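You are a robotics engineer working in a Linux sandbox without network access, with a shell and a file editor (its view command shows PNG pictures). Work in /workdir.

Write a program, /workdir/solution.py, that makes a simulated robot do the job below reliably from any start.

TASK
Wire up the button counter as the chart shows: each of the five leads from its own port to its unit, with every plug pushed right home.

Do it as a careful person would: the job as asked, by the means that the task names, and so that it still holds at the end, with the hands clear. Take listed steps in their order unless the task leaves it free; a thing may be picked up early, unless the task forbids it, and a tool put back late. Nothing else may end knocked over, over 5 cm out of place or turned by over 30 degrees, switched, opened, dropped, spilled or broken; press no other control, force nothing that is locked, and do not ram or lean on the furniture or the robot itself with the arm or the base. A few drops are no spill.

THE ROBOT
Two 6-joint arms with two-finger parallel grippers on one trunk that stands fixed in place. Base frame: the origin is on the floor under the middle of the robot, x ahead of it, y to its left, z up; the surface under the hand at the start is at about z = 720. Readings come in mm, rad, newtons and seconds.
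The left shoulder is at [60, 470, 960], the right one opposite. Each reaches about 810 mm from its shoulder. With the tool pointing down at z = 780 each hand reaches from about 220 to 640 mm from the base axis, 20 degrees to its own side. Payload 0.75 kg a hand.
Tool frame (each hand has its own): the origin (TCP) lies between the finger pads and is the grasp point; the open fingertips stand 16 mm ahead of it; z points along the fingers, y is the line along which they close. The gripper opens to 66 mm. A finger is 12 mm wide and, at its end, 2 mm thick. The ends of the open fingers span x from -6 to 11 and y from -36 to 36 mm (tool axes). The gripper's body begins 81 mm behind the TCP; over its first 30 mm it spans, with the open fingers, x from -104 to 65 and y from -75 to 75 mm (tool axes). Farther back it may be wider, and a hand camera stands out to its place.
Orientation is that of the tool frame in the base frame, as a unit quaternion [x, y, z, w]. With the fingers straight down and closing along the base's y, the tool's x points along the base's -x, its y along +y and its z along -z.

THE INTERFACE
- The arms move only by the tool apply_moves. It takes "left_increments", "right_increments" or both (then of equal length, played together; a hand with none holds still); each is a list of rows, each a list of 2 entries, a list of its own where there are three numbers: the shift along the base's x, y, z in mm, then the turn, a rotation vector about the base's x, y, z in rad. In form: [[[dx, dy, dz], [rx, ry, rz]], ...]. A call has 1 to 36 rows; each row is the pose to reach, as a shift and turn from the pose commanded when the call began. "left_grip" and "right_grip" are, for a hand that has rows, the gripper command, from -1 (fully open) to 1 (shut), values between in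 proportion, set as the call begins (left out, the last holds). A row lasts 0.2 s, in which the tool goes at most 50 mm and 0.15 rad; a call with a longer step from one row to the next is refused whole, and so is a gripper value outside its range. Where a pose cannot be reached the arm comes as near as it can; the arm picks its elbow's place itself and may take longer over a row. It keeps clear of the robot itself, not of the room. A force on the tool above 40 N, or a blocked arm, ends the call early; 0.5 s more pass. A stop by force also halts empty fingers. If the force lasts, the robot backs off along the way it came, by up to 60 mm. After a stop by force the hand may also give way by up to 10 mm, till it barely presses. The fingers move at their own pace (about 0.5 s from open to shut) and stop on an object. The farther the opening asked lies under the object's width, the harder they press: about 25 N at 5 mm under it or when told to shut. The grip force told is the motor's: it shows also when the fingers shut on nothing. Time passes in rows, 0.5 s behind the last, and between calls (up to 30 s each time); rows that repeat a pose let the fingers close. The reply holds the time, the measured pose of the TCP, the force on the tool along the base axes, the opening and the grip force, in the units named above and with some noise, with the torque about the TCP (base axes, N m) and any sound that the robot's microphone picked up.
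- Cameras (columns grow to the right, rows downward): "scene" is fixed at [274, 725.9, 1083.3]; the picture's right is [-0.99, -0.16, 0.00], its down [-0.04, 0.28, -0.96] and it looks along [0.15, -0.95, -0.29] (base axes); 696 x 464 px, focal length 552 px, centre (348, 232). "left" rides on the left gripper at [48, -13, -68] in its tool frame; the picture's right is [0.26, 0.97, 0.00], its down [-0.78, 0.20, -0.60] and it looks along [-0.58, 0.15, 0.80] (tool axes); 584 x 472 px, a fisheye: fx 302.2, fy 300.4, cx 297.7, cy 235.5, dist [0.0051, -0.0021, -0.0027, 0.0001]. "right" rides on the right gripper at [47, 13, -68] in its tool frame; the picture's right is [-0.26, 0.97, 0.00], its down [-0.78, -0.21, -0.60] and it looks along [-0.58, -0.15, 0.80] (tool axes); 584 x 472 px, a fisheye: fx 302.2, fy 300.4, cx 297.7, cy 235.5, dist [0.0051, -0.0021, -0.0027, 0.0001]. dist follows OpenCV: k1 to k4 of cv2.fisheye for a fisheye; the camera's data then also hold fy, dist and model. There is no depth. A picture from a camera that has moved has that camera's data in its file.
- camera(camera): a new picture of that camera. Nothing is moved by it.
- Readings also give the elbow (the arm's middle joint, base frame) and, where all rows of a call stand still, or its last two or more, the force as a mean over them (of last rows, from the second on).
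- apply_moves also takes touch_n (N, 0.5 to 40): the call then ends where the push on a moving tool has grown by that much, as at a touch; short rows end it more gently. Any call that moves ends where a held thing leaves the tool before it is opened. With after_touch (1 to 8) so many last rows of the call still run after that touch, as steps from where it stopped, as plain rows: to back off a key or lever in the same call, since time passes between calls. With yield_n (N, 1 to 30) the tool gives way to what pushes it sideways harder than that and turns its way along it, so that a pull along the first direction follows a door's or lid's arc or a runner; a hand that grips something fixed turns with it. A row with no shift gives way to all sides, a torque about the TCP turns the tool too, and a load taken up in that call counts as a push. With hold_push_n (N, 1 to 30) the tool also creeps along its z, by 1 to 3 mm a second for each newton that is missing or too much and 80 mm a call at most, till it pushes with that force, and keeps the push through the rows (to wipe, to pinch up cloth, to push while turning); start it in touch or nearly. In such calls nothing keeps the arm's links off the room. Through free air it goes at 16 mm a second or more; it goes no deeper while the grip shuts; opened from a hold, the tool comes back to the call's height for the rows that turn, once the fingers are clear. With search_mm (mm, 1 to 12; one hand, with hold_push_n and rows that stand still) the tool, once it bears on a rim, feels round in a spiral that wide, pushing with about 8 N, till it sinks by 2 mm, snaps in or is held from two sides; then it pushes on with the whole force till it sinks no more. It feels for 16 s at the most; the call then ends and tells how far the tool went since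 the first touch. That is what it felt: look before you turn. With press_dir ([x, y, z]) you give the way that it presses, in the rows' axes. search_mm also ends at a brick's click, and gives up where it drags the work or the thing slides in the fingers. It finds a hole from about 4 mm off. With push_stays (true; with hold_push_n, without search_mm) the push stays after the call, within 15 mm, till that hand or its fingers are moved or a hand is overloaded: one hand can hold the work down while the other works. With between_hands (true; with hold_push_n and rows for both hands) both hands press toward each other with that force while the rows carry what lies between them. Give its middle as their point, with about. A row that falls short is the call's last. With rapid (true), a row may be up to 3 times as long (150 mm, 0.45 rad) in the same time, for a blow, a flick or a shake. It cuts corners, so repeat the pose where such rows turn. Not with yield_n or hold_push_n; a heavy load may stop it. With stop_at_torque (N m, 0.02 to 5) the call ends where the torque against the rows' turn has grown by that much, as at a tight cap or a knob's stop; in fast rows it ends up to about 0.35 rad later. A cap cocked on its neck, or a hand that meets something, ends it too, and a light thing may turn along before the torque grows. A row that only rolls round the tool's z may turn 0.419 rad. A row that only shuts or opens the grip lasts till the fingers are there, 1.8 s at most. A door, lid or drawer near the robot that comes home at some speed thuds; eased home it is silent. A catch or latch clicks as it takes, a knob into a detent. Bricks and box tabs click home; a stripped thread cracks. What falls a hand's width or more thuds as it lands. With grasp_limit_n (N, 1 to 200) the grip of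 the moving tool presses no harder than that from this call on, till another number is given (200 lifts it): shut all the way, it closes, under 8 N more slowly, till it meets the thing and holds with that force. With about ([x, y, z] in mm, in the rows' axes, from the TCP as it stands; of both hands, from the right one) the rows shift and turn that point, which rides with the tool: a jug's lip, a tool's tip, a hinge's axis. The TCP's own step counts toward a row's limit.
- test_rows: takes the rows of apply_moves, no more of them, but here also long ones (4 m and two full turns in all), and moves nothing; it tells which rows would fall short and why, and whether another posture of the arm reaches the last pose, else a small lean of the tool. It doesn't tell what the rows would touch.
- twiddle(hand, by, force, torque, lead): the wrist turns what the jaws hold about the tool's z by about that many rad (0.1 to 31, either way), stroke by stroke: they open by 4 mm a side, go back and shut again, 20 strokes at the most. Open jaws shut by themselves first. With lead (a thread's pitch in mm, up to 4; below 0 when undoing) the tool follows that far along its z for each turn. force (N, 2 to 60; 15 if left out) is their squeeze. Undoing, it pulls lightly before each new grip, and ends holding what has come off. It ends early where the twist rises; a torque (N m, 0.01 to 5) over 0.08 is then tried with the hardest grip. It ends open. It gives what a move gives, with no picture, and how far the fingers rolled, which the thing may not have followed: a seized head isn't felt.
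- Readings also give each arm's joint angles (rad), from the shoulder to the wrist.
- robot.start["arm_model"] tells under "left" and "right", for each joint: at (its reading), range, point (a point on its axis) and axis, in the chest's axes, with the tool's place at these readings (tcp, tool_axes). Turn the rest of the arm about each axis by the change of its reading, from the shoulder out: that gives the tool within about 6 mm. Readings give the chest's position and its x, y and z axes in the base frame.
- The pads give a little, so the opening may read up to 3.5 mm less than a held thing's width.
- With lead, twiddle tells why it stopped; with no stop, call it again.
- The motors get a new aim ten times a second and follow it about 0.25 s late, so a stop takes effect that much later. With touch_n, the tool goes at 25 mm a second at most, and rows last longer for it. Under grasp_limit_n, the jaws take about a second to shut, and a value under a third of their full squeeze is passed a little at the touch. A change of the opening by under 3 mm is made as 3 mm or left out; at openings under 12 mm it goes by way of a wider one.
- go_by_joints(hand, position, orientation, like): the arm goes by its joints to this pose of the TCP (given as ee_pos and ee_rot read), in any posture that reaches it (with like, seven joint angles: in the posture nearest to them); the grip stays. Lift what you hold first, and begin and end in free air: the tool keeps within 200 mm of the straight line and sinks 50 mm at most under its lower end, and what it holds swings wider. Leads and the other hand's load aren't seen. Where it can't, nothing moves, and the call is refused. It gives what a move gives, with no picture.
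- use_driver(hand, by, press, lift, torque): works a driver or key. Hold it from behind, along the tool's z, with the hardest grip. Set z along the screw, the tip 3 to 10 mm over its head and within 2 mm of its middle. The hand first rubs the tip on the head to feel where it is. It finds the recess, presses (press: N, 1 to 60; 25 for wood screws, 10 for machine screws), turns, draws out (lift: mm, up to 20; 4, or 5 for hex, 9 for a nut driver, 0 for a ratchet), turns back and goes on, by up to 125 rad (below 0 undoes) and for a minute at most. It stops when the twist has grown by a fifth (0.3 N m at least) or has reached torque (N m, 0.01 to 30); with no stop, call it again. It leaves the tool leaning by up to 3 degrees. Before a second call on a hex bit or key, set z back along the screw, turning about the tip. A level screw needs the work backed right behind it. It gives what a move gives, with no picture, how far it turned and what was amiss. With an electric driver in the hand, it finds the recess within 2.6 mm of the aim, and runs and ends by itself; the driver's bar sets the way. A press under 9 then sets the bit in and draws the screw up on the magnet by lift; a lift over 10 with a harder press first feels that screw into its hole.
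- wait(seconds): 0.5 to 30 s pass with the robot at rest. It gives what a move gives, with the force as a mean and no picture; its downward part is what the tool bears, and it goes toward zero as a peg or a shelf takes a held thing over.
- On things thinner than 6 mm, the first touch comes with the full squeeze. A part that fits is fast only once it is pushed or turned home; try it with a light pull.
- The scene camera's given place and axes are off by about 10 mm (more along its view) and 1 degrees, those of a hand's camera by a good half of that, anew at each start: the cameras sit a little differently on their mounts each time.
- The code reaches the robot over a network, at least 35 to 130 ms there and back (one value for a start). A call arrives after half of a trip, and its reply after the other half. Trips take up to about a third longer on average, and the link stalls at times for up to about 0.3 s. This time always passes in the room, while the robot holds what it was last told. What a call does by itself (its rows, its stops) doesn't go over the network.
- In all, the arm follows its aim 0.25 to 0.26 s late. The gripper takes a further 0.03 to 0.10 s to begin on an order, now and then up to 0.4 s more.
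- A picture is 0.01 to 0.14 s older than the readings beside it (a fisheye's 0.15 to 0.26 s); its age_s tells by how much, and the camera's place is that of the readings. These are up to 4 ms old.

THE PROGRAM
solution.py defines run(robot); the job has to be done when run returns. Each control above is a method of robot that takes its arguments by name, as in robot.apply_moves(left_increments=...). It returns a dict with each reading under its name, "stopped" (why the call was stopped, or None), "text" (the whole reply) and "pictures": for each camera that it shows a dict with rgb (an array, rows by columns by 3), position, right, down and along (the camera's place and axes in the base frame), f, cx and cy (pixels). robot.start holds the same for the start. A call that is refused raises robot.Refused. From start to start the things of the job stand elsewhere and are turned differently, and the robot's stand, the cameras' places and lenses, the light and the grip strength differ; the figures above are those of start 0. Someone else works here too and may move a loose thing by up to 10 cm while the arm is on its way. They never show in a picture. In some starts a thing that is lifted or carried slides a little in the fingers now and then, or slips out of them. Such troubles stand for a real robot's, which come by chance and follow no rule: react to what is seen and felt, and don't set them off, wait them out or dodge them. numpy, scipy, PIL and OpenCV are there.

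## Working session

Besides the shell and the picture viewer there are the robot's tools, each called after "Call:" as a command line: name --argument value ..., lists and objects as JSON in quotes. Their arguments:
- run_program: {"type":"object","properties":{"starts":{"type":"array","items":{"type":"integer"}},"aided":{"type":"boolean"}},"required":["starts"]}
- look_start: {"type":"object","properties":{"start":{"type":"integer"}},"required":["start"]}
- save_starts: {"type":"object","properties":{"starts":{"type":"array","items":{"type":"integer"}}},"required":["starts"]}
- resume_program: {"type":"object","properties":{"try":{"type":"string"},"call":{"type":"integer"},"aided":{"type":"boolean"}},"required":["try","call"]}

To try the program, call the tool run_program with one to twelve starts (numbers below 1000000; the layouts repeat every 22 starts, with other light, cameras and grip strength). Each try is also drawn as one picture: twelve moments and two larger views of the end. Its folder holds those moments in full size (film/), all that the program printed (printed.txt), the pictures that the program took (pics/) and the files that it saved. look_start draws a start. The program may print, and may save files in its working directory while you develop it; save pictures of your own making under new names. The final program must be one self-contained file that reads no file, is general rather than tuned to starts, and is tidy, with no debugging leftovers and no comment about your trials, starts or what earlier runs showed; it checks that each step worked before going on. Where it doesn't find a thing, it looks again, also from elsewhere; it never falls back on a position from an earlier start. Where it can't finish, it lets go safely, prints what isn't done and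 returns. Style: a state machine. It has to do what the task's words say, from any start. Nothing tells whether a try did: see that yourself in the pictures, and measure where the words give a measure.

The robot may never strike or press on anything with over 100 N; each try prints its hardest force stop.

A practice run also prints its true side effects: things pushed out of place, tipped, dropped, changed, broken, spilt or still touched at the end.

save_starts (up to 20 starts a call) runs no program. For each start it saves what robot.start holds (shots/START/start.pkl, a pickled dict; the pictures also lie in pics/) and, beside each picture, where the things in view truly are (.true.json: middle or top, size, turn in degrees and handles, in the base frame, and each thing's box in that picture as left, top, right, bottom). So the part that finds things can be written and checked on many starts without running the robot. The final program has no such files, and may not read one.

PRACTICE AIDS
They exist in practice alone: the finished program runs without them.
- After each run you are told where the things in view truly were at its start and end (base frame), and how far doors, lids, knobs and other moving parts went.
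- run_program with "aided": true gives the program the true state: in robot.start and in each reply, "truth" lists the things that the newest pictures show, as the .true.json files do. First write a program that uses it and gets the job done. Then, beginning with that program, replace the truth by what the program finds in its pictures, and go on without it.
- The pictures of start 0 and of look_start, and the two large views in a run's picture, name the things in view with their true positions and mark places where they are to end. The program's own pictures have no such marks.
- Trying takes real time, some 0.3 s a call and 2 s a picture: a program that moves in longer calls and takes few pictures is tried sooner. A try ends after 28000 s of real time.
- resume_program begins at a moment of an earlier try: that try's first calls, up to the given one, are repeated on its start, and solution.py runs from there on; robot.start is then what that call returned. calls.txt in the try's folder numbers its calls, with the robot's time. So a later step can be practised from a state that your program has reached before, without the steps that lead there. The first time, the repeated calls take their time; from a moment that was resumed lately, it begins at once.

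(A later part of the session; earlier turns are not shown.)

```bash
cd /workdir && cat src/d_plugs.py
```

```text
# ---------------------------------------------------------------- the leads
# Plug frame: the origin is the middle of the body's front, where the pin starts; x runs along the pin.

BODY_LENGTH, BODY_HEIGHT, BODY_ROUNDING, BOOT_END, BOOT_WIDTH = 31.7, 12.0, 2.4, 42, 6.5
BODY_MIDDLE = shift(-BODY_LENGTH / 2)
LYING = BODY_HEIGHT / 2 - PORT_HEIGHT

# The stretch of a lead that matters for taking its plug, in mm behind the plug's front.
TRAIL = np.arange(-30, 291)


class Port(NamedTuple):
    name: str
    y: float


class Lead(NamedTuple):
    colour: str
    hue: tuple
    width: float
    pin: float
    keyed: bool
    length: float
    ports: tuple
    height: float = BODY_HEIGHT

    @property
    def on_side(self):
        """The same lead with the shape that its plug has when it lies on its side."""
        return self._replace(width=self.height, height=self.width)

    def rise(self, pose):
        """How much higher than a flat one a plug's axis lies when it is rolled as in this pose."""
        flats = np.array([self.width, self.height]) / 2 - BODY_ROUNDING
        return flats @ np.abs(pose[2, 1:3]) - flats[1]


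# The wiring as the chart gives it: each lead's two sockets, left one first, with their places along the fronts.
LEADS = [
    Lead("blue", (-0.44, -0.12, 0.56), 12.9, 14, False, 330, (Port("light gate", 195.1), Port("GATE", 80.0))),
    Lead("red", (0.70, -0.32, -0.38), 12.9, 30, False, 480, (Port("bowl feeder", 344.8), Port("FEEDER", 40.0))),
    Lead("black", (), 12.6, 10, False, 560, (Port("POWER", 0.0), Port("battery", -374.9))),
    Lead("green", (-0.29, 0.44, -0.16), 16.8, 9, True, 440, (Port("PRINT", -40.0), Port("label printer", -268.1))),
    Lead("yellow", (0.44, 0.22, -0.66), 12.9, 14, False, 300, (Port("START", -80.0), Port("start key", -168.1))),
]


def at_port(port, x=0.0, y=0.0, z=0.0, roll=0.0):
    """A plug's pose that is so far from home in a port."""
    return shift(x, port.y + y, z) @ turn(0, 0, roll)


def tint(picture, lead, shade=0.6):
    """How much each pixel looks like a lead's colour, from 0 to 1. Black is darker than `shade` of what's around."""
    key = lead.hue or shade
    if key not in picture.tints:
        pixels = picture.rgb[::4, ::4].reshape(-1, 3)
        greyish = pixels[np.ptp(pixels, axis=1) < 0.3 * pixels.max(1)]
        bright = greyish[greyish.sum(1) > np.percentile(greyish.sum(1), 70)]
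        light = picture.rgb / np.median(bright, axis=0)
        if lead.hue:
            grey = light.mean(2, keepdims=True)
            chroma, hue = (light - grey) / (grey + 0.05) / np.linalg.norm(lead.hue), unit(np.array(lead.hue))
            along = chroma @ hue
            likeness = (along - 1.6 * np.linalg.norm(chroma - along[..., None] * hue, axis=2) - 0.2) / 0.35
        else:
            around = cv2.blur(cv2.dilate(light.min(2), np.ones((41, 41))), (21, 21))
            likeness = np.minimum((shade - light.max(2) / np.clip(around, 0.4, 1.1)) / 0.2,
                                  (0.14 - np.ptp(light, axis=2)) / 0.05)
        picture.tints[key] = np.clip(likeness, 0, 1).astype(np.float32)
    return picture.tints[key]


def outline(lead, eye, held):
    """Points on a plug's outline as seen from `eye`, with the outward direction at each."""
    half = np.array([BODY_LENGTH, lead.width, lead.height]) / 2 - BODY_ROUNDING
    middle = BODY_MIDDLE[:3, 3]
    seen_from, points, normals = eye - middle, [], []
    for along, i, j in ((0, 1, 2), (1, 2, 0), (2, 0, 1)):
        for side_i, side_j in ((-1, -1), (-1, 1), (1, -1), (1, 1)):
            if (side_i * seen_from[i] > half[i]) == (side_j * seen_from[j] > half[j]):
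                continue
            corner = np.roll([0, side_i, side_j], along) * half
            shares = np.linspace(-0.9, 0.9, 12 if along == 0 else 6)
            if along == 0 and held and side_i * seen_from[1] > 0:
                shares = np.linspace(-1, -0.7, 4)
            if along == 1 and side_j < 0 and side_i < 0:
                shares = np.array([-1, -0.9, 0.9, 1])
            normal = unit(np.cross(np.eye(3)[along], corner - seen_from))
            normal *= np.sign(normal @ corner)
            points.append(middle + corner + np.outer(shares, np.eye(3)[along] * half) + BODY_ROUNDING * normal)
            normals.append(np.tile(normal, (len(shares), 1)))
    back = np.linspace(5, 9.5, 4)[:, None]
    for normal in unit(np.cross([[1, 0, 0], [-1, 0, 0]], eye)):
        points.append((BODY_LENGTH + back) * [-1, 0, 0] + normal * (4.15 - 0.145 * back))
        normals.append(np.tile(normal, (len(back), 1)))
    return np.vstack(points), np.vstack(normals)


def find_edges(picture, lead, view, points, normals, reach):
    """Seeks the rim of a lead's colour across an outline. Returns pixels, outward directions and which were found."""
    seen = apply(view, points)
    pixels = picture.project(seen)
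    along = np.cross(seen, normals @ view[:3, :3].T)
    along = unit(picture.project(seen + 0.2 * unit(along)) - pixels)
    outward = along[:, ::-1] * [-1, 1]
    outward *= np.sign(((picture.project(apply(view, points + 0.2 * normals)) - pixels) * outward).sum(1))[:, None]
    line = pixels[:, None] + np.arange(-reach - 3, reach + 3.1, 0.5)[:, None] * outward[:, None]
    colour = sum(picture.sample(line + k * along[:, None], picture.rgb) for k in (-1, 0, 1)) / 3
    likeness, grey = picture.sample(line, tint(picture, lead)), colour.mean(2)
    if lead.hue:
        falls = np.clip(2 * (likeness[:, :-12] - likeness[:, 12:]) - 0.4, 0, 1)
    else:
        falls = likeness[:, :-12] * np.clip((grey[:, 12:] - grey[:, :-12]) / (grey[:, :-12] + 10), 0, 1)
    peaks = [summit(row) for row in np.linalg.norm(colour[:, 8:-4] - colour[:, 4:-8], axis=2) * falls]
    offset = np.array([place[0] / 2 - reach for place, _ in peaks])
    found = (np.array([height for _, height in peaks]) > 10) & (np.abs(offset) < reach) & picture.shows(pixels)
    return pixels + offset[:, None] * outward, outward, found


def fit_plug(picture, camera, lead, guess, spread, held=False):
    """Fits a plug's outline in a picture, starting from a guess that is off by about `spread` (mm, degrees).

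    Returns its pose, in the frame of `camera` and `guess`, and the share of its outline that was seen there.
    The seventh parameter of the fit is by how many pixels the lens's blur moves all edges outward.
    """
    step, spread = np.zeros(7), np.r_[spread[:3], np.radians(spread[3:]), 0.6 if held else 0.2]

    def plug(x):
        return guess @ BODY_MIDDLE @ twist(x) @ inv(BODY_MIDDLE)

    scale = picture.focal[0] / np.linalg.norm((inv(camera) @ guess @ BODY_MIDDLE)[:3, 3])
    for reach in np.maximum(np.round(np.array([5, 3.5, 2, 1, 0.6]) * scale), 2):
        view = inv(camera) @ plug(step)
        points, normals = outline(lead, inv(view)[:3, 3], held)
        pixels, outward, found = find_edges(picture, lead, view, points, normals, reach)
        if found.sum() < 8:
            return guess, 0.0
        noise = max(0.8, 0.2 * reach)

        def residuals(x):
            misses = picture.project(apply(inv(camera) @ plug(x), points)) - pixels
            return ((misses * outward).sum(1)[found] + x[6]) / noise

        step, _, misfit = solve(residuals, step, spread, soft=1.0, rounds=3)
    return plug(step), float((misfit * noise < 0.9).sum() / len(points))


def fit_lying(picture, camera, lead, guess, spread):
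    """Fits a plug on the table. A flat, keyed one may have been rolled over by the twist in its cable."""
    fits = [fit_plug(picture, camera, lead, guess, spread)]
    if lead.keyed and fits[0][1] < 0.7:
        for roll in (90, -40, 40):
            rolled = guess @ turn(0, 0, roll)
            rise = lead.rise(rolled) - lead.rise(guess)
            fits.append(fit_plug(picture, camera, lead, shift(z=rise) @ rolled, spread))
    return max(fits, key=lambda fit: fit[1])


def fit_held(picture, lead, hold):
    """Fits a plug that is in the fingers. Returns its pose in the tool and the share of its outline that was seen.

    The opening tells whether it is held on its side, flat or by its edges. A plug that doesn't fit
    where it is expected is sought where it may have slid or tilted to.
    """
    arm, hold = picture.arm, unrolled(hold)
    shape = lead.on_side if arm.width < BODY_HEIGHT - 0.55 else lead
    rolls, give = ((0,), 1) if arm.width < shape.width else ((-35, 35), 12)
    best, most = hold, 0.0
    for slip, pitch in product((0, -7, 7), (0, -15, 15)):
        for roll in rolls:
            guess = hold @ BODY_MIDDLE @ shift(slip) @ turn(0, pitch, roll) @ inv(BODY_MIDDLE)
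            pose, share = fit_plug(picture, arm.seat, shape, guess, [1.5, 1.2, 1.2, give, 3, 1], held=True)
            if share > most + (0.08 if slip or pitch else 0) and abs(pose[1, 3]) < 4.5:
                best, most = pose, share
        if most > (0.72 if lead.hue else 0.55):
            break
    return best if lead.keyed and give > 1 else unrolled(best), most


def fit_held_by_boot(picture, lead, hold):
    """The same for a plug that is held by its round boot, on which it may be rolled by any angle."""
    fits = [fit_plug(picture, picture.arm.seat, lead, hold @ turn(0, 0, roll), [2, 2, 2, 10, 4, 3])
            for roll in (0, -25, 25, -50, 50)]
    return max(fits, key=lambda fit: fit[1] - 0.1 * np.linalg.norm(untwist(inv(hold) @ fit[0])[3:]))


def unrolled(hold):
    """A plug's pose in the tool as if it lay flat against the pads."""
    return hold @ turn(0, 0, np.degrees(np.arctan2(hold[1, 2], hold[1, 1])))


def fit_seated(picture, lead, home):
    """Fits a plug that is more or less far in the port where its pose would be `home`. None if none is seen there."""
    camera = picture.arm.camera(picture)
    guesses = [home @ shift(-x) @ turn(0, 0, roll)
               for x in range(0, lead.pin, 5) for roll in ((0,) if lead.keyed else (0, 45))]
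    pose, share = max((fit_plug(picture, camera, lead, guess, [3, 1, 0.7, 9, 2, 2]) for guess in guesses),
                      key=lambda fit: fit[1])
    return pose if share > 0.4 else None


def vacant(picture, camera, lead, port):
    """Whether a picture plainly shows that no plug of a lead stands in a port."""
    pixels = picture.project(apply(inv(camera) @ at_port(port), [[[-back, 0, 0] for back in range(8, 30, 3)]]))
    in_view = picture.shows(pixels).all() and picture.sample(pixels, picture.free).min() > 0.5
    return in_view and picture.sample(pixels, tint(picture, lead)).mean() < 0.3


def end_for_end(picture, camera, pose):
    """Whether a black plug lies the other way round than a pose says: its pin is brighter than its boot."""
    ends = [[[x, 0, 1] for x in range(3, 13)], [[-BODY_LENGTH - x, 0, 1] for x in range(3, 13)]]
    pin, boot = picture.sample(picture.project(apply(inv(camera) @ pose, ends))).mean(1)
    return pin < boot


def draped(picture, lead, hold):
    """Whether another lead lies across a plug that is in the fingers."""
    pixels = picture.project(apply(inv(picture.arm.seat) @ hold, [[[-back, 0, 2] for back in range(42)]]))
    others = np.max([picture.sample(pixels, tint(picture, other, 0.44)) for other in LEADS if other is not lead], 0)
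    return (others * picture.sample(pixels, picture.free) > 0.6).sum() > 2


def plug_pattern(lead, degrees):
    """Weights that answer to a plug seen from above: its colour on body and boot, none beside or before it."""
    y, x = np.meshgrid(*[np.arange(-32, 33.0)] * 2)
    angle = np.radians(degrees)
    along, across = x * np.cos(angle) + y * np.sin(angle), np.abs(y * np.cos(angle) - x * np.sin(angle))
    half = lead.width / 2
    parts = [((np.abs(along) < 14) & (across < half - 1), 0.75), ((along < -17) & (along > -29) & (across < 2.5), 0.25),
             ((np.abs(along) < 28) & (across > half + 2.5) & (across < half + 6), -0.6),
             ((along > 19) & (along < 26) & (across < 4), -0.3)]
    return sum(part * (weight / part.sum()) for part, weight in parts).astype(np.float32)


class Plug:
    """A loose plug as it was last seen. It is not `fitted` if only its lead's colour tells of it."""

    def __init__(self, lead, pose, score=0.0):
        self.lead, self.pose, self.score, self.fitted = lead, pose, score, score > 0
        self.middle = (pose @ BODY_MIDDLE)[:3, 3]
        height = self.middle[2] - lead.keyed * lead.rise(pose)
        height = LYING if height < LYING + 3 else height - 0.5
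        self.lying = shift(*self.middle[:2], height) @ turn(heading(pose)) @ inv(BODY_MIDDLE)
        self.flat = height == LYING and abs(pose[2, 0]) < 0.1
        self.inspected = False

    def near(self, point, within):
        return np.linalg.norm(self.middle[:2] - point[:2]) < within

    @property
    def peril(self):
        """0 for a plug that lies well away from the table's near edge, 1 or more for one that may be pushed over it."""
        return np.clip((Table.EDGE + 72 - self.middle[0]) / 25, 0, 1.5)


class Table:
    """What the cameras have shown of the table: a map of each lead's colour in cells of 1 mm, and the loose plugs."""

    CORNER, SIZE = np.array([-340, -620]), (340, 1060)
    EDGE, BOARD_EDGE = -300, -11

    def __init__(self):
        self.cells = np.dstack([*(np.indices(self.SIZE) + self.CORNER[:, None, None]), np.full(self.SIZE, LYING - 1)])
        x, y = self.cells[..., 0], self.cells[..., 1]
        self.top = (self.EDGE < x) & (x < self.BOARD_EDGE) & (-595 < y) & (y < 430)
        self.maps = {lead: np.zeros(self.SIZE, np.float32) for lead in LEADS}
        self.unshaded = {lead: np.zeros(self.SIZE, np.float32) for lead in LEADS}
        self.patterns = {lead: [plug_pattern(lead, degrees) for degrees in range(0, 360, 10)] for lead in LEADS}
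        self.plugs = []

    def read(self, image, points):
        """A map's values at these points."""
        cells = np.float32(points[..., 1::-1] - self.CORNER[::-1])
        return cv2.remap(image, cells.reshape(len(cells), -1, 2), None, cv2.INTER_LINEAR).reshape(cells.shape[:-1])

    def others(self, lead):
        """A map of all leads but one, in which shadows don't pass for the black one."""
        return np.max([self.unshaded[other] for other in LEADS if other is not lead], axis=0)

    def plugs_of(self, lead):
        return [plug for plug in self.plugs if plug.lead is lead]

    def forget(self, lead):
        """A lead has been moved: it has to be found again, and the others looked at before they are taken."""
        self.maps[lead][:] = self.unshaded[lead][:] = 0
        self.plugs = [plug for plug in self.plugs if plug.lead is not lead]
        for plug in self.plugs:
            plug.inspected = False

    def update(self, picture, camera, wanted):
        """Learns from a picture. `wanted` gives the ports that each lead has yet to be plugged into."""
        rays = self.cells - camera[:3, 3]
        pixels = picture.project(rays @ camera[:3, :3])
        visible = picture.shows(pixels) & (picture.sample(pixels, picture.free) > 0.5)
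        visible &= (np.hypot(rays[..., 0], rays[..., 1]) < -1.5 * rays[..., 2]) & (self.cells[..., 0] < -5)
        for lead in LEADS:
            colour = picture.sample(pixels, tint(picture, lead)) * visible
            self.maps[lead][visible] = colour[visible]
            self.unshaded[lead][visible] = (picture.sample(pixels, tint(picture, lead, 0.44)) * self.top)[visible]
            seated = [port for port in lead.ports if port not in wanted[lead]]
            found = self._find(picture, camera, lead, colour, seated) if wanted[lead] else []
            found = [plug for plug in sorted(found, key=lambda plug: -plug.score) if self._whole(plug, visible)]
            found = [plug for i, plug in enumerate(found) if not any(plug.near(p.middle, 16) for p in found[:i])]
            self._merge(lead, found, len(wanted[lead]))

    def _whole(self, plug, visible):
        """Whether both ends of a plug are in view, or its pin's end lies against the board."""
        ends = apply(plug.pose, [[10, 0, 0], [-BODY_LENGTH - 10, 0, 0]])
        return np.all((self.read(np.float32(visible), ends) > 0.5) | [ends[0, 0] > -7, False])

    def _merge(self, lead, found, count):
        """Keeps the best sightings of a lead's plugs, and forgets those whose colour has gone from their place."""
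        for old in self.plugs_of(lead):
            if self.read(self.maps[lead], apply(old.pose, [[-x, 0, 0] for x in range(4, 30, 3)])).mean() > 0.3:
                if old.inspected or not any(old.near(plug.middle, 25) for plug in found):
                    found = [plug for plug in found if not old.near(plug.middle, 25)] + [old]
        found.sort(key=lambda plug: -plug.score)
        self.plugs = [plug for plug in self.plugs if plug.lead is not lead] + found[:count]

    def _find(self, picture, camera, lead, colour, seated):
        """The plugs in one picture's map of a colour, but for those that are seated in a port."""
        thick = cv2.blur(colour, (9, 9)) - 0.6 * cv2.blur(colour, (41, 41))
        padded, eye, spread = np.pad(colour, 46), camera[:3, 3], [4, 4, 1.5, 6, 4, 9]
        for _ in range(8):
            row, column = np.unravel_index(np.argmax(thick), thick.shape)
            if thick[row, column] < 0.4:
                break
            cv2.circle(thick, (int(column), int(row)), 18, 0, -1)
            patch = padded[row:row + 93, column:column + 93]
            place, likeness = summit(np.array([cv2.matchTemplate(patch, p, cv2.TM_CCORR) for p in self.patterns[lead]]))
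            middle = np.r_[self.CORNER + [row, column] + place[1:] - 14, LYING]
            aloft = middle + (eye - middle) * LYING / (LYING - eye[2])
            if likeness < 0.5 or any(np.hypot(aloft[0] + 18, aloft[1] - port.y) < 20 for port in seated):
                continue
            guess = shift(*middle) @ turn(10 * place[0]) @ inv(BODY_MIDDLE)
            pose, share = fit_lying(picture, camera, lead, guess, spread)
            if not lead.hue and end_for_end(picture, camera, pose):
                pose, share = fit_lying(picture, camera, lead, pose @ shift(-BODY_LENGTH) @ turn(180), spread)
            if share > 0.5 and likeness + share > 1.2:
                yield Plug(lead, pose, likeness + share)

    def trail(self, plug):
        """Follows a lead from its plug. Returns a point and the direction toward the plug for each mm in TRAIL."""
        ridge, bends = cv2.GaussianBlur(self.maps[plug.lead], (0, 0), 1.5), np.array([0, -1, 1, -2, 2, -4, 4]) * 0.07
        straight = apply(plug.lying, [[-back, 0, 0] for back in range(TRAIL[0], 41 if plug.fitted else 11, 5)])
        paths = np.c_[straight[:, :2], np.full(len(straight), np.radians(heading(plug.lying)))][None]
        scores, knots = np.zeros(1), np.arange(TRAIL[0], TRAIL[-1] + 5, 5)
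        while paths.shape[1] < len(knots):
            angles = paths[:, -1, 2:] + bends
            steps = np.dstack([paths[:, -1, :1] - 5 * np.cos(angles), paths[:, -1, 1:2] - 5 * np.sin(angles), angles])
            gains = (scores[:, None] + self.read(ridge, steps) - 3 * bends ** 2).ravel()
            best = np.argsort(-gains)[:60]
            paths, scores = np.hstack([paths[best // len(bends)], steps.reshape(-1, 1, 3)[best]]), gains[best]
        x, y, angle = (np.interp(TRAIL, knots, values) for values in paths[0].T)
        angle = np.convolve(np.pad(angle, 7, "edge"), np.ones(15) / 15, "valid")
        return np.c_[x, y], np.c_[np.cos(angle), np.sin(angle)]

    def align(self, lead, spot):
        """Shifts and turns a pose onto the nearest stretch of a lead. Returns it, or None if there is none."""
        along, across = np.meshgrid(np.arange(-12, 13, 3), [0, -7, 7], indexing="ij")
        stretch, options = np.dstack([along, across, 0 * along]), []
        for y, yaw in product(range(-22, 23), range(-40, 41, 8)):
            pose = spot @ shift(0, y) @ turn(yaw)
            middle, *flanks = self.read(self.maps[lead], apply(pose, stretch)).mean(0)
            options.append((middle - max(flanks) - abs(y) / 100 - abs(yaw) / 400, pose))
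        score, pose = max(options, key=lambda option: option[0])
        return pose if score > 0.3 else None

    def trace_end(self, lead, known=None):
        """Follows a lead's colour from a known point, across short breaks, and takes its end for a hidden plug."""
        colour, places, end = self.unshaded[lead], self.cells[..., :2], None
        _, labels, sizes, _ = cv2.connectedComponentsWithStats(np.uint8(colour - cv2.blur(colour, (25, 25)) > 0.3))
        cable = np.uint8((sizes[labels, cv2.CC_STAT_AREA] > 50) & (labels > 0))
        left = cv2.dilate(cable, np.ones((13, 13)))
        known = places.reshape(-1, 2)[np.argmax(cable)] if known is None else known[:2]
        front = left & (np.linalg.norm(places - known, axis=2) < 70)
        while front.any():
            left, end = left - front, front
            front = left & cv2.dilate(end, np.ones((7, 7)))
            if not front.any():
                front = left & cv2.dilate(end, np.ones((71, 71)))
        if end is not None:
            tip = places[end > 0].mean(0)
            near = places[cable > 0][np.argsort(np.linalg.norm(places[cable > 0] - tip, axis=1))[:120]]
            x, y = near[:15].mean(0) - near.mean(0)
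            self.plugs.append(Plug(lead, shift(*near[:15].mean(0), LYING) @ turn(np.degrees(np.arctan2(y, x)))))
```

```bash
cd /workdir && cat src/a_geometry.py && cat devres.py && cat tboot2.py
```

```text
"""Wires up the button counter: five leads, each from its own port to its unit, with every plug pushed home.

The hands' cameras first find the board by the print on the units' fronts, which also teaches the errors
of the arms' readings. Then, plug by plug, the program finds it on the table by its colour, takes it,
measures how it sits in the fingers, feels it into its port and pushes till it snaps home. A plug that lies
awkwardly or under another lead is first laid somewhere handier. At the end every port is checked again.
The state machine is the class Job.
"""

from itertools import groupby, product
from typing import NamedTuple

import cv2
import numpy as np
from scipy.spatial.transform import Rotation

# ---------------------------------------------------------------- geometry
# Lengths are in mm. A pose is a 4 x 4 matrix.

UP = np.array([0.0, 0.0, 1.0])


def pose_of(rotation=np.eye(3), position=(0, 0, 0)):
    pose = np.eye(4)
    pose[:3, :3], pose[:3, 3] = rotation, position
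    return pose


def shift(x=0.0, y=0.0, z=0.0):
    return pose_of(position=(x, y, z))


def turn(yaw=0.0, pitch=0.0, roll=0.0):
    """A turn about z, then y, then x, in degrees."""
    return pose_of(Rotation.from_euler("ZYX", [yaw, pitch, roll], degrees=True).as_matrix())


def inv(pose):
    return pose_of(pose[:3, :3].T, -pose[:3, :3].T @ pose[:3, 3])


def apply(pose, points):
    return np.asarray(points, float) @ pose[:3, :3].T + pose[:3, 3]


def twist(step):
    """The pose that a shift and a rotation vector (six numbers) stand for."""
    return pose_of(cv2.Rodrigues(np.array(step[3:6], float))[0], step[:3])


def untwist(pose):
    return np.r_[pose[:3, 3], Rotation.from_matrix(pose[:3, :3]).as_rotvec()]


def unit(vectors):
    return vectors / (np.linalg.norm(vectors, axis=-1, keepdims=True) + 1e-12)


def heading(pose):
    """The direction of a pose's x axis on the table, in degrees."""
    return np.degrees(np.arctan2(pose[1, 0], pose[0, 0]))


def solve(residuals, start, spread, soft=1.0, rounds=6):
    """Robust Gauss-Newton fit of parameters that are expected within `spread` of zero.

    `residuals` gives one row for each measurement, in units of its noise.
    Returns the parameters, their covariance and the size of each row's misfit.
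    """
    x, spread = np.array(start, float), np.asarray(spread, float)
    for _ in range(rounds):
        r = residuals(x)
        r = r.reshape(len(r), -1)
        weight = np.repeat(1 / (1 + (r ** 2).sum(1) / soft ** 2), r.shape[1])
        jac = np.array([(residuals(x + 1e-3 * step).ravel() - r.ravel()) * 1e3 for step in np.diag(spread)])
        normal = (jac * weight) @ jac.T + np.eye(len(x))
        x -= spread * np.linalg.solve(normal, (jac * weight) @ r.ravel() + x / spread)
    r = residuals(x)
    return x, np.linalg.inv(normal) * np.outer(spread, spread), np.linalg.norm(r.reshape(len(r), -1), axis=1)


class Picture:
    """A hand camera's picture with its fisheye lens. Points are given in the camera's own frame."""

    def __init__(self, data):
        self.rgb = data["rgb"].astype(np.float32)
        self.grey, self.tints = self.rgb.mean(2), {}
        self.focal = np.array([data["f"], data["fy"]])
        self.centre = np.array([data["cx"], data["cy"]])
        self.dist = np.r_[np.asarray(data["dist"])[::-1], 1.0]
        axes = Rotation.from_matrix(np.array([data["right"], data["down"], data["along"]]).T)
        self.read_pose = pose_of(axes.as_matrix(), data["position"])

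    def project(self, points):
        radius = np.hypot(points[..., 0], points[..., 1]) + 1e-9
        angle = np.arctan2(radius, points[..., 2])
        bent = np.where(angle < 1.3, np.polyval(self.dist, angle ** 2), 2.0) * angle
        return points[..., :2] * (bent / radius)[..., None] * self.focal + self.centre

    def rays(self, pixels):
        flat = (np.asarray(pixels, float) - self.centre) / self.focal
        bent = np.linalg.norm(flat, axis=-1, keepdims=True) + 1e-9
        angle = bent
        for _ in range(4):
            angle = bent / np.polyval(self.dist, angle ** 2)
        return np.concatenate([flat * np.sin(angle) / bent, np.cos(angle)], -1)

    def shows(self, pixels, margin=4):
        """Which pixels lie inside both the frame and the lens's circle."""
        size = np.array(self.grey.shape[::-1])
        inside = np.all((pixels >= margin) & (pixels < size - margin), -1)
        return inside & (np.linalg.norm(pixels - self.centre, axis=-1) < 1.04 * self.focal[0] - margin)

    def sample(self, pixels, image=None):
        pixels = np.ascontiguousarray(pixels, np.float32)
        return cv2.remap(self.grey if image is None else image, pixels, None, cv2.INTER_LINEAR,
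                         borderMode=cv2.BORDER_REPLICATE)


def summit(values):
    """The place of an array's highest value, to a fraction of a cell, and that value."""
    index = np.unravel_index(np.argmax(values), values.shape)
    place = np.array(index, float)
    for axis, i in enumerate(index):
        if 0 < i < values.shape[axis] - 1:
            a, b, c = (values[index[:axis] + (i + k,) + index[axis + 1:]] for k in (-1, 0, 1))
            place[axis] += 0.5 * (a - c) / min(a - 2 * b + c, -1e-9)
    return place, float(values[index])
"""a Job that goes on from a resumed moment, with the calibration of a logged run of the same start"""
import sys; sys.path.insert(0,'/workdir')
from core import *
from devrun import *
def calibrated(j,run):
    L=load_log(run); k=0
    for name,kw,rep in L[1:]:
        if name=='camera':
            a=j.rig.arms[kw['camera']=='left']; a.width=66
            live=j.rig.robot; j.rig.robot=type('R',(),{'camera':lambda s,camera:rep})()
            j.rig.sight(a.look()); j.rig.robot=live; k+=1
            if k==12: break
        else:
            for a in j.rig.arms: a._read(rep)
def first_start(run):
    with open(f'/workdir/runs/{run}/log.pkl','rb') as f: return pickle.load(f)[2]
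def seat_all(j,but=()):
    for lead in LEADS:
        for port in lead.ports:
            if port.name in but: continue
            arm=j.rig.arms[int(port.y>100)]; g=Grasp(15,26,0,0,0.7); plug=Plug(lead,shift(-100,0,LYING),1)
            plan=Plan(plug,None,port,g,shift(-115,0,LYING),np.zeros(3),np.zeros(2),100,arm,True)
            s=j.seatings[port]=Seating(plan,inv(g.tool(lead,shift(-15))),0); s.home=True; s.snap_force=13.; s.pushes=1
            j.wanted[lead].remove(port)
class Handover(Exception): pass
def resumed(robot,run,n,old):
    """replays a logged run through its own version of the program, and hands its state to the present one"""
    import importlib.util, core
    spec=importlib.util.spec_from_file_location('old','/workdir/cores/%s.py'%old); c=importlib.util.module_from_spec(spec); spec.loader.exec_module(c)
    import os
    cache='/workdir/tmp/state_%s_%d.pkl'%(run,n); sys.modules['old']=c
    if not os.path.exists(cache):
        r=Replay(run); j=c.Job(r); state=j.calibrate
        while r.n<n: state=state()
        assert r.n==n,r.n
        j.rig.robot=None; pickle.dump((j,state.__name__),open(cache,'wb'))
    class U(pickle.Unpickler):
        def find_class(s,m,name):
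            if m=='old' and name=='Plan' and 'partner' not in c.Plan._fields: return OldPlan
            if m=='old' and name in('Lead','Port'): return Same
            return getattr(core,name) if m=='old' else super().find_class(m,name)
    class Same:
        def __new__(cls,name,*rest): return {**{l.colour:l for l in core.LEADS},**{p.name:p for l in core.LEADS for p in l.ports}}[name]
    class OldPlan:
        def __new__(cls,plug,*rest): return core.Plan(plug,None,*rest)
    j,state=U(open(cache,'rb')).load(); j.rig.robot=robot
    same={l:l for l in core.LEADS}
    def fix(p): p.lead=same[p.lead]
    for p in j.table.plugs+[j.plan.plug]+[s.plan.plug for s in j.seatings.values()]+[s.plug for s in j.planner.setbacks]: fix(p)
    j.planner.__dict__.setdefault('sidelong',[]); j.planner.port_costs={}
    j.planner.left=[(same[l],p) for l,p in j.planner.left]
    return j,state
def greens(r):
    T=r.camera(camera='scene')['truth']
    return ' | '.join('%d,%d,%d:%s'%(t['centre'][0]-547,t['centre'][1]+100,(t['yaw']+270)%360-180,[round(z-720) for z in t['foot_top_z']]) for t in T if t['name']=='green plug')
from devres import *; from exp import show
import time
j,_=resumed(None,'053_start359',294,'core_053'); lead=LEADS[3]; P=j.planner
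for g in GRASPS:
    if g.by_boot:
        h=g.hold(lead,inv(g.tool(lead,np.eye(4)))); print(g,apply(inv(h),[3,0,14]).round(1),apply(h,[-39.5,0,0]).round(1),[[round(P._port_cost(a,lead,p,g),2) for a in j.rig.arms] for p in lead.ports],round(apply(at_port(lead.ports[1])@inv(h),PALM)[:,2].min()+45.5))
for lean in (4,11,18,26,34):
    g=Grasp(15,lean,0,0,-1); print(lean,show(g.hold(LEADS[0],inv(g.tool(LEADS[0],np.eye(4))))),show(inv(shift(-15)@turn(0,180-lean)@shift(z=-15))))
print([g for g in GRASPS if not g.by_boot and collides(g.tool(lead,shift(-200,0,LYING)),20)])
t=time.time(); P.tipping(j.plan.port); p=P.place(j.plan,unrolled(j.hold),j.lifted@j.hold); print(show(p),time.time()-t)
```

```bash
cd /workdir && cat src/c_arm.py && cat build.sh && ./build.sh && cat > solution.py <<'E'
import sys; sys.path.insert(0,'/workdir')
import devsol
def run(robot): devsol.run(robot, most=120, resume=('053_start359',294,'core_053'))
E
cp core.py cores/core_063.py
```

```text
# ---------------------------------------------------------------- the arms

def hand_pose(x, y, z, yaw=0.0, lean=0.0):
    """The tool's pose with the fingers pointing down, and `lean` degrees forward along the heading `yaw`."""
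    return shift(x, y, z) @ turn(yaw, 180 - lean)


def loft(*sections):
    """Points that fill a solid of rectangular sections, each given as z and its ranges in x and y."""
    shares = np.linspace(0, 1, 4)
    layers = np.vstack([np.linspace(a, b, 4) for a, b in zip(sections, sections[1:])])
    return np.array([[x0 + u * (x1 - x0), y0 + v * (y1 - y0), z]
                     for z, x0, x1, y0, y1 in layers for u in shares for v in shares])


FINGER = loft((17.7, -1.3, 9, 0, 2.8), (-16, -13, 15.3, 0, 17), (-40, -27, 32, 0, 33), (-72, -27, 32, 0, 33))
PALM = np.vstack([loft((-72, -22, 22, -78, 78), (-100, -22, 22, -78, 78)),
                  loft((-50, 30, 65, -35, 35), (-100, 30, 65, -35, 35)),
                  loft((-97, -115, 0, -28, 28), (-138, -115, 0, -28, 28)),
                  loft((-140, -42, 42, -42, 42), (-240, -42, 42, -42, 42))])


def fingers(opening):
    """Points of both fingers in the tool frame."""
    return [(FINGER + [0, opening / 2, 0]) * [1, side, 1] for side in (1, -1)]


def collides(tool, opening, obstacles=OBSTACLES):
    """Whether the hand at this pose comes too near an obstacle, or its palm touches the table."""
    if apply(tool, PALM)[:, 2].min() < -PORT_HEIGHT:
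        return True
    shape = np.vstack(fingers(opening) + [PALM])
    margin = (1.5 + 0.04 * (18 - shape[:, 2]))[:, None]
    x, y, z = apply(tool, shape).T[..., None]
    x0, x1, y0, y1, top = obstacles.T
    return bool(((x > x0 - margin) & (x < x1) & (y > y0 - margin) & (y < y1 + margin) & (z < top + margin)).any())


class Linkage:
    """The six joints of one arm, in the base frame."""

    JOINTS = [0, 1, 3, 4, 5, 6]
    SCALE = np.array([1, 1, 1, 200, 200, 200.0])

    def __init__(self, start, side):
        model = {name: np.array(value, float) for name, value in start["arm_model"][side].items()}
        chest = pose_of(Rotation.from_matrix(np.transpose(start["chest axes"])).as_matrix(), start["chest position"])
        self.at, self.range = model["at"][self.JOINTS], model["range"][self.JOINTS]
        self.points = apply(chest, model["point"][self.JOINTS])
        self.axes = unit(model["axis"][self.JOINTS] @ chest[:3, :3].T)
        self.tool = chest @ pose_of(Rotation.from_matrix(model["tool_axes"].T).as_matrix(), model["tcp"])
        self.wrist = apply(inv(self.tool), self.points[4])
        self.screws = np.zeros((6, 4, 4))
        self.screws[:, :3, :3] = np.cross(np.eye(3), self.axes[:, None])
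        self.screws[:, :3, 3] = np.cross(self.points, self.axes)

    def forward(self, angles):
        """The tool's pose, with the joints' axes and a point on each; also for many postures at once."""
        change = (angles - self.at)[..., None, None]
        links = np.eye(4) + np.sin(change) * self.screws + (1 - np.cos(change)) * (self.screws @ self.screws)
        for i in range(1, 6):
            links[..., i, :, :] = links[..., i - 1, :, :] @ links[..., i, :, :]
        axes = (links[..., :3, :3] @ self.axes[..., None])[..., 0]
        points = (links[..., :3, :3] @ self.points[..., None])[..., 0] + links[..., :3, 3]
        return links[..., 5, :, :] @ self.tool, axes, points

    def loads(self, angles):
        """The lever, in m, with which the hand's weight bears on each joint."""
        tool, axes, points = self.forward(angles)
        hand = tool[..., None, :3, 3] - 110 * tool[..., None, :3, 2]
        return (np.cross(hand - points, -UP) * axes).sum(-1) / 1000

    def bearing(self, tool):
        """The direction from the shoulder to the wrist, and the tool's heading against it, in rad."""
        x, y, _ = apply(tool, self.wrist) - self.points[1]
        side = complex(tool[0, 1], tool[1, 1])
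        return np.arctan2(y, x), np.angle(side / complex(-y, x))

    def inverse(self, tool, angles=None):
        """The posture that comes nearest to a pose, and by how many mm it misses."""
        if angles is None:
            angles = np.array([0, 0.5, 1.1, 0, 1.3, 0])
            swing, roll = np.subtract(self.bearing(tool), self.bearing(self.tool))
            angles[[0, 5]] = self.at[[0, 5]] + [swing, roll] * np.sign(self.axes[[0, 5], 2])
        for _ in range(25):
            pose, axes, points = self.forward(angles)
            miss = self.SCALE * np.r_[tool[:3, 3] - pose[:3, 3], cv2.Rodrigues(tool[:3, :3] @ pose[:3, :3].T)[0][:, 0]]
            if miss @ miss < 1e-3:
                break
            jac = np.c_[np.cross(axes, pose[:3, 3] - points), axes] * self.SCALE
            step = np.linalg.solve(jac @ jac.T + 50 * np.eye(6), jac @ miss)
            angles = np.clip(angles + step * min(1, 0.4 / np.abs(step).max()), *self.range.T)
        return angles, np.linalg.norm(miss)


class Arm:
    """One arm with its hand and camera. Poses are true ones, in the board frame."""

    PLAY = np.array([5.5, 11.5, 8.0, 3.0, 2.5, 6.0]) / 1000
    SAG = np.array([0.0, 42.0, 34.0, 80.0, 80.0, 0.0]) / 1000
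    STIFFNESS = np.array([75.0, 200, 200, 60, 80, 40])
    # A command that lies farther than this from the tool counts as a blocked arm.
    LONGEST_WINDUP = 79.0
    # The front (x) and top (z) of the robot's stand in the base frame, and what has to stay out of it.
    STAND, SHAPE = (180.0, 868.0), np.vstack(fingers(26) + [PALM])
    SIGHTINGS_NEEDED = 5
    # How large its errors may be: the joints' offsets and sag, and the camera's seat on the hand.
    ERRORS = np.r_[np.full(6, 0.035), 0.001, 0.03, 0.03, 0.05, 0.05, 0.05, 5, 5, 8, np.full(3, 0.01)]

    def __init__(self, rig, side):
        start = rig.robot.start
        self.rig, self.side, self.sign = rig, side, 1 if side == "left" else -1
        self.linkage = Linkage(start, side)
        self.errors, self.lag, self.slack = np.zeros(len(self.ERRORS)), np.zeros(6), np.zeros(6)
        self.lens = Picture(start["pictures"][side])
        self.mount = inv(self.linkage.tool) @ self.lens.read_pose
        self.sightings = []
        self._read(start)

    def _read(self, reply):
        self.reply = reply
        self.width, self.squeeze = reply[self.side + "_grip_width"], reply[self.side + "_grasp_force"]
        self.force = np.array(reply[self.side + "_force"], float)
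        tool = pose_of(Rotation.from_quat(reply[self.side + "_ee_rot"]).as_matrix(), reply[self.side + "_ee_pos"])
        self.angles = self.linkage.inverse(tool, np.array(reply[self.side + "_joint angles"])[Linkage.JOINTS])[0]

    def _bend(self, angles, errors):
        return errors[:6] + errors[6:12] * self.linkage.loads(angles)

    def camera_in_base(self, angles, errors):
        return self.linkage.forward(angles + self._bend(angles, errors))[0] @ self.mount @ twist(errors[12:])

    @property
    def seat(self):
        """The camera's pose in the tool frame."""
        return self.mount @ twist(self.errors[12:])

    @property
    def pose(self):
        return inv(self.rig.board) @ self.linkage.forward(self.angles + self._bend(self.angles, self.errors))[0]

    def posture(self, pose):
        """The joints' readings at a pose, and by how many mm they miss it."""
        angles, miss = self.linkage.inverse(self.rig.board @ pose)
        return angles - self._bend(angles, self.errors), miss

    def strain(self, pose):
        """0 for a pose within easy reach, 1 at the limit of what is safely reached, more beyond."""
        wrist = apply(self.rig.board @ pose, self.linkage.wrist) - self.linkage.points[1]
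        stretch = (np.linalg.norm(wrist) - 540) / 48
        if stretch > 1.3:
            return stretch
        angles, miss = self.posture(pose)
        if (apply(self._command(angles, 0), self.SHAPE)[:, ::2] < self.STAND).all(1).any():
            return np.inf
        spare = np.minimum(angles - self.linkage.range[:, 0], self.linkage.range[:, 1] - angles)
        return max(0, miss, stretch, (0.4 - spare[[0, 1, 3, 4, 5]].min()) / 0.3, (0.55 - angles[4]) / 0.3,
                   (abs(angles[3]) - 1.3) / 0.6)

    def _command(self, angles, lag):
        """The pose to command so that the joints rest at these readings."""
        return self.linkage.forward(angles + lag - self.SAG * self.linkage.loads(angles))[0]

    def _run(self, path, lags, opening=None, **options):
        """One call: a row for each posture, aimed beyond it by its lag. False if it was stopped."""
        before, first = self.angles, self._command(self.angles, self.lag)
        rows = [[(pose[:3, 3] - first[:3, 3]).tolist(), untwist(pose @ inv(first))[3:].tolist()]
                for pose in self._command(np.array(path), np.array(lags))]
        if opening is not None:
            options[self.side + "_grip"] = 1 - opening / 33
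        self._read(self.rig.robot.apply_moves(**{self.side + "_increments": rows}, **options))
        if "measured" in (self.reply["stopped"] or ""):
            self.lag = self.SAG * self.linkage.loads(self.angles)
        elif self.reply["stopped"]:
            self.lag = np.clip(self.lag + self.angles - before, -self.PLAY, self.PLAY) / 2
        else:
            self.lag = path[-1] + lags[-1] - self.angles
        return not self.reply["stopped"]

    def _line(self, start, end, pace, ease):
        """Postures between two others that keep the tool on a straight line, `pace` mm apart."""
        poses = self.linkage.forward(np.array([start, end]))[0]
        length = max(np.linalg.norm(poses[1, :3, 3] - poses[0, :3, 3]), 2.8 * pace * np.linalg.norm(end - start), 0.1)
        tail = [length - rest for rest in (0.45 * pace, 0.1 * pace, 0) if rest == 0 or ease and length > 2 * rest]
        shares = np.r_[np.linspace(0, tail[0], int(tail[0] / pace) + 2)[1:], tail[1:]][:, None] / length
        path, places = start + shares * (end - start), poses[0, :3, 3] + shares * (poses[1, :3, 3] - poses[0, :3, 3])
        for _ in range(3):
            tools, axes, points = self.linkage.forward(path)
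            jac = np.cross(axes[:, :3], tools[:, None, :3, 3] - points[:, :3]).swapaxes(1, 2)
            path[:, :3] += np.linalg.solve(jac, (places - tools[:, :3, 3])[..., None])[..., 0]
        return list(path)

    def _drag(self, lag, change):
        """How far the joints trail their aim after a change of their angles, through friction."""
        way = np.sign(change) * (np.abs(change) > 0.05 * self.PLAY)
        return np.where(way != 0, way * np.maximum(way * lag, 0.85 * self.PLAY), lag)

    def move(self, *poses, pace=32.0, **options):
        """Goes through the poses, aiming beyond them by the joints' friction. False if it was stopped."""
        self.lag = np.clip(self.lag, -1.3 * self.PLAY, 1.3 * self.PLAY)
        line = [self.angles]
        for pose in poses:
            line += self._line(line[-1], self.posture(pose)[0], pace, pose is poses[-1])
        states = [np.array([self.angles, self.lag])]
        for angles in line[1:]:
            lag = self._drag(states[-1][1], angles - states[-1][0])
            step = untwist(inv(self._command(*states[-1])) @ self._command(angles, lag))
            parts = int(max(np.linalg.norm(step[:3]) / 46, np.linalg.norm(step[3:]) / 0.138)) + 1
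            states += list(np.linspace(states[-1], [angles, lag], parts + 1)[1:])
        states = np.array(states[1:] + states[-1:])
        done = all(self._run(*states[i:i + 36].swapaxes(0, 1), **options) for i in range(0, len(states), 36))
        self.slack = np.clip(self.lag, -self.PLAY, self.PLAY)
        return done

    def travel(self, pose, height=70.0, **options):
        """Goes up, over and down to a pose. False if it didn't get there."""
        ends = [self.pose, pose]
        if np.linalg.norm(untwist(inv(pose) @ self.pose) * [1, 1, 1, 100, 100, 100]) < 50:
            ends = []
        way = [shift(z=height - end[2, 3]) @ end for end in ends if end[2, 3] < height - 5]
        if self.move(*way, pose, pace=42, **options) and not self.reached(pose):
            self.move(pose)
        return self.reached(pose)

    def reached(self, pose):
        return np.linalg.norm(self.pose[:3, 3] - pose[:3, 3]) < 12

    def press(self, poses, point, force):
        """Goes through the poses, a row each, while it pushes with a force along the board's x at a point.

        The joints are soft, so each is wound up by what its share of that force bends it.
        """
        states = [np.array([self.angles, self.lag])]
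        for pose in poses:
            angles = self.posture(pose)[0]
            _, axes, points = self.linkage.forward(angles)
            levers = np.cross(axes, apply(self.rig.board, point) - points) @ self.rig.board[:3, 0] / 1000
            give = levers / self.STIFFNESS
            softness = np.linalg.norm((self._command(angles, give) - self._command(angles, 0))[:3, 3])
            self.slack = self._drag(self.slack, angles - states[-1][0]) if force else np.zeros(6)
            state = np.array([angles, self.slack + give * min(force, self.LONGEST_WINDUP / softness)])
            parts = 1 + int(np.abs((state - states[-1]).sum(0)).max() / (0.04 if len(states) == 1 else 0.1))
            states += list(np.linspace(states[-1], state, parts + 1)[1:])
        return self._run(*np.array(states[1:] + states[-1:]).swapaxes(0, 1))

    def grip(self, opening):
        """Moves the fingers alone."""
        return self._run([self.angles] * 3, [self.lag] * 3, opening)

    def look(self):
        """A picture, which also knows the posture it was taken in and where the fingers leave it free."""
        picture = Picture(self.rig.robot.camera(camera=self.side)["pictures"][self.side])
        picture.angles = self.linkage.inverse(picture.read_pose @ inv(self.mount), self.angles)[0]
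        picture.arm, picture.free = self, np.ones_like(picture.grey)
        for finger in fingers(self.width):
            pixels = picture.project(apply(inv(self.seat), finger[finger[:, 2] > -41]))
            cv2.fillConvexPoly(picture.free, cv2.convexHull(pixels.astype(np.int32)), 0)
        picture.free[330:] = 0
        picture.free = cv2.erode(picture.free, np.ones((11, 11)))
        return picture

    def camera(self, picture):
        return inv(self.rig.board) @ self.camera_in_base(picture.angles, self.errors)


class Rig:
    """Both arms and the board, with the errors of their readings learnt from sightings of the print."""

    USUAL_BOARD = shift(520, -70, 720 + PORT_HEIGHT)
    BOARD_SPREAD = [100, 100, 5, 0.2]

    def __init__(self, robot):
        self.robot, self.panel = robot, Panel()
        self.board_offset = np.zeros(4)
        self.arms = [Arm(self, "right"), Arm(self, "left")]

    def _board(self, offset):
        return self.USUAL_BOARD @ twist([*offset[:3], 0, 0, offset[3]])

    @property
    def board(self):
        return self._board(self.board_offset)

    def calibrate(self):
        """Fits the board's place and the arms' errors to all sightings."""
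        batches = []
        for arm, part in zip(self.arms, np.split(np.arange(4, 4 + 2 * len(Arm.ERRORS)), 2)):
            if arm.sightings:
                angles, points, pixels = zip(*arm.sightings)
                index = np.repeat(np.arange(len(points)), [len(p) for p in points])
                batches.append((arm, part, np.array(angles), index, np.vstack(points), np.vstack(pixels)))

        def residuals(x):
            rows = []
            for arm, part, angles, index, points, pixels in batches:
                cameras = arm.camera_in_base(angles, x[part])[index]
                rays = np.einsum("nij,ni->nj", cameras[:, :3, :3], apply(self._board(x), points) - cameras[:, :3, 3])
                rows.append(arm.lens.project(rays) - pixels)
            return np.vstack(rows)

        x = np.concatenate([self.board_offset] + [arm.errors for arm in self.arms])
        spread = np.concatenate([self.BOARD_SPREAD] + [Arm.ERRORS for _ in self.arms])
        for soft in (30, 2):
            x = solve(residuals, x, spread, soft, rounds=2)[0]
        self.board_offset = x[:4]
        self.arms[0].errors, self.arms[1].errors = np.split(x[4:], 2)

    def sight(self, picture):
        """Finds the print in a picture and learns from it. Returns how many letters were found."""
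        arm, panel = picture.arm, self.panel
        camera, known = arm.camera(picture), len(arm.sightings)
        if known >= Arm.SIGHTINGS_NEEDED:
            found, least = panel.register(picture, camera, (2, 0.01), [(panel.letters, 3), (panel.letters, 1.5)]), 3
        elif known:
            found, least = panel.search(picture, camera, 12, 6 if known < 3 else 0), 11
        else:
            found, least = panel.search(picture, camera, 48 if self.board_offset.any() else 72, 6), 22
        _, points, pixels = found
        if len(points) >= least:
            arm.sightings.append((picture.angles, points, pixels))
            self.calibrate()
        return len(points)
#!/bin/bash
cd /workdir; cat src/*.py > core.py
```

Call:
resume_program --try "053_start359" --call 294 --aided true

```text
start 359: the program ran to its end; ended at 672 s after 125 calls; force stops 0; side effects: none; picture: runs/063_start359/film.png
truly, at the start (base frame, mm): blue lead middle [447.0, 65.0, 722.0]; blue plug middle [451.0, 251.0, 726.0], turned -1.0 degrees; blue plug middle [443.0, -121.0, 726.0], turned 178.0 degrees; red lead middle [423.0, -22.0, 723.0]; red plug middle [416.0, 251.0, 726.0], turned 3.0 degrees; red plug middle [408.0, -295.0, 726.0], turned 177.0 degrees; black lead middle [427.0, -228.0, 722.0]; black plug middle [398.0, 73.0, 726.0], turned 5.0 degrees; black plug middle [444.0, -530.0, 726.0], turned -176.0 degrees; green lead middle [465.0, -183.0, 723.0]; green plug middle [507.0, 56.0, 726.0], turned -7.0 degrees; green plug middle [423.0, -422.0, 726.0], turned 166.0 degrees; yellow lead middle [501.0, -230.0, 723.0]; yellow plug middle [475.0, -56.0, 727.0], turned 14.0 degrees; yellow plug middle [516.0, -405.0, 726.0], turned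 -174.0 degrees; new sieve middle [387.0, 390.0, 733.0], turned -90.0 degrees
truly, at the end (base frame, mm): blue lead middle [433.0, 10.0, 739.0]; blue plug middle [533.0, 95.0, 766.0], turned -90.0 degrees; blue plug middle [472.0, -150.0, 726.0], turned -157.0 degrees; red lead middle [444.0, 17.0, 732.0]; red plug middle [491.0, 252.0, 726.0], turned -38.0 degrees; red plug middle [541.0, -60.0, 766.0], turned -90.0 degrees; black lead middle [418.0, -237.0, 729.0]; black plug middle [374.0, 62.0, 726.0], turned 9.0 degrees; black plug middle [530.0, -475.0, 766.0], turned -91.0 degrees; green lead middle [441.0, -218.0, 740.0]; green plug middle [530.0, -140.0, 766.0], turned -90.0 degrees; green plug middle [530.0, -368.0, 766.0], turned 90.0 degrees; yellow lead middle [466.0, -186.0, 745.0]; yellow plug middle [533.0, -180.0, 766.0], turned -91.0 degrees; yellow plug middle [533.0, -268.0, 766.0], turned -90.0 degrees; new sieve middle [387.0, 390.0, 733.0], turned -90.0 degrees
Not pushed home: blue lead at GATE, red lead at bowl feeder, black lead at POWER
```

```bash
cd /workdir && cat runs/063_start359/brief.txt; head -60 runs/063_start359/log.txt
```

```text
 SET_DOWN i
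 304 gre(-164,-346,-122) r(42,-30,-32,180,0)>label p: w5.9 b.81 4:4 7:6 <333 stopped in row 4 (right hand): the held > 10:8! BACK_OFF gap5.9/4.2 w16.0 RESEAT 10:6 10:8* 10:8 gap1.0/0.2 i
 357 blu(-96,349,88) l(15,26)>light g: w11.8 h.78 4:5 10:10 10:13 10:15* 10:15 gap1.6/-0.3
 388 check MISSED-FAIL ['start key'] gap0.3/-0.3 i i
 396 red(-143,305,82) l(15,18)>bowl fe: w10.7 h.74 4:3 7:7
END calls 419 cpu 12 wall 397 missing ['GATE', 'bowl feeder', 'POWER']
 294 set_down -> survey 
 300 survey   -> choose blu(-97,346,87) blu(-106,-20,-92) red(-146,383,109)! bla(-158,166,98) gre(-164,-346,-122)
 302 choose   -> inspect blue [-107, -36, -39, -92, 0, 2] 1.54 right (20, 18, 10, 0, 0.7) GATE direct slide [ 1. 28.] err [-0.5, -1.0, 0.1, 0.6, 0.1]
 302 inspect  -> choose 
 304 choose   -> approach green [-173, -360, -40, -122, 3, 88] 1.57 right (42, -30, -32, 180, 0) label printer direct slide [11. 17.] err [-2.7, -2.8, -1.2, -159.4, 3.2]
 304 approach -> grasp 
      shut 5.9 33.0
 307 grasp    -> lift w 5.9/33 err [ 2.9 -0.9 -0.6 83.4  3. ] roll 0 pads [-39.2   1.2   1.5]
 311 lift     -> present 
      boot share 0.81 moved [ 1.6  2.7  1.4  2.2 -0.2  3.5]
 315 present  -> line_up w 5.9/32 err [   2.7   -0.     1.6 -179.8    0.1] roll 0 pads [-40.8   0.1   0.3]
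 317 line_up  -> enter 
      F 4s [3.6 0.  1.4] err [   2.8    0.8    0.8 -179.8   -0.3] [-5.4 -1.5  2.1]  
      F 7s [5.9 1.  1.3] err [   2.1    0.9    0.7 -179.1    0.8] [-11.7  -2.4   3.7]  
 330 enter    -> push 
      call 333 miss 1.9 [ -51.  -256.5    5.2] [-0.2  0.6  0.2]  stopped in row 4 (right hand): the held thing left the tool; the commanded pose  
      F 10w [ 8.1  2.7 -1.2] err [  3.3   4.4   0.3 176.4   5. ] [-0.2  0.6  0.2]   the held thing left the tool;
 332 push     -> back_off 
 333 back_off -> release 
      call 338 miss 9.5 [ -52.6 -264.6   77.7] [ 3.8  1.3 -0.7]   
      gap label printer 5.9 3.4 true [  4.2   1.9   1.5 176.    4. ]
 334 release  -> reseat 
      shut 16.0 33.2
 339 reseat   -> push 
      F 10w [ 6.  -0.4  1.4] err [  -1.8   -0.4    1.8 -179.3    2.6] [-9.7 -0.8 -1. ]  
      call 346 miss 1.9 [ -24.3 -268.6   13.2] [-15.6  -0.3   4.8] snap  
      F 10w [ 7.8 -0.7  1.8] err [ -1.   -0.6   2.2 179.7   1.7] [-15.6  -0.3   4.8] snap 
      F 10w [ 8.  -0.6  1.7] err [ -0.8  -0.6   2.2 179.8   1. ] [-15.9  -1.3   6.5]  
 344 push     -> release 
      gap label printer 1.0 -1.0 true [   0.2   -0.1    0.5 -180.     1. ]
 347 release  -> survey 
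 352 survey   -> choose blu(-97,346,87) blu(-106,-19,-93) red(-146,383,109)! bla(-158,167,98)
 354 choose   -> inspect blue [-97, 362, -40, 88, 2, -2] 1.94 left (15, 26, 0, 0, 0.7) light gate direct slide [ -1. -20.] err [-1.6, -2.9, -0.5, -0.4, 1.6]
 354 inspect  -> choose 
 357 choose   -> approach blue [-96, 365, -40, 88, -1, 0] 1.98 left (15, 26, 0, 0, 0.7) light gate direct slide [ -1. -20.] err [-1.2, -0.1, -0.9, 0.5, -0.9]
 357 approach -> grasp 
      shut 11.8 33.3
 360 grasp    -> lift w 11.8/33 err [-0.   0.5 -0.   0.8 -0. ] roll 0 pads [-17.1   0.   -0.5]
 364 lift     -> present 
      held share 0.78 moved [-0.  -0.5 -0.8 -0.1  0.1 -0. ]
 368 present  -> line_up w 12.0/32 err [ 0.2  0.4 -1.8  0.   0.1] roll 0 pads [-17.    0.4   0.3]
 370 line_up  -> enter 
      F 4s [5.1 0.6 0.9] err [-0.2  0.7  0.3 -0.1 -0.2] [-9.8  5.4  1.1]  
 374 enter    -> push 
      F 10w [10.1  1.4  1.1] err [ 0.8  1.4  0.5  0.2 -0.3] [-11.7   3.3  -3.6]  
      F 10w [13.1  1.2  0.9] err [ 0.8  1.   0.5  0.7 -0.8] [-15.7   6.5   0. ]  
      call 378 miss 1.8 [-19.6 196.7  15.2] [-17.2   6.6   1. ] snap  
      F 10w [15.   1.3  1. ] err [ 0.7  1.2  0.5  0.3 -0. ] [-17.2   6.6   1. ] snap 
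      F 10w [15.1  1.   0.5] err [0.8 1.  0.2 0.2 0.2] [-18.8   8.1   2.2]  
 375 push     -> release 
      gap light gate 1.6 -0.3 true [-0.3  0.1 -0.5  0.   0. ]
 379 release  -> survey 
 384 survey   -> choose blu(-106,-28,-86)! red(-143,301,81) bla(-170,161,91)
 388 choose   -> check 
      gap start key 0.3 0.4 true [-0.3 -0.1 -0.5  0.   0. ]
 388 check    -> survey 
 391 survey   -> choose blu(-106,-28,-86)! red(-143,301,81) bla(-170,161,91)
 391 choose   -> inspect blue [-105, -45, -40, -86, 0, 0] 1.33 right (20, 18, 10, 0, 0.7) GATE direct slide [-1. 20.] err [0.6, -8.8, -0.1, 8.5, 0.1]
 391 inspect  -> choose 
 393 choose   -> inspect red [-141, 318, -40, 81, 1, -8] 1.94 left (15, 18, 0, 0, 0.7) bowl feeder direct slide [ -3. -20.] err [0.6, -3.3, -0.7, 6.1, 1.4]
```

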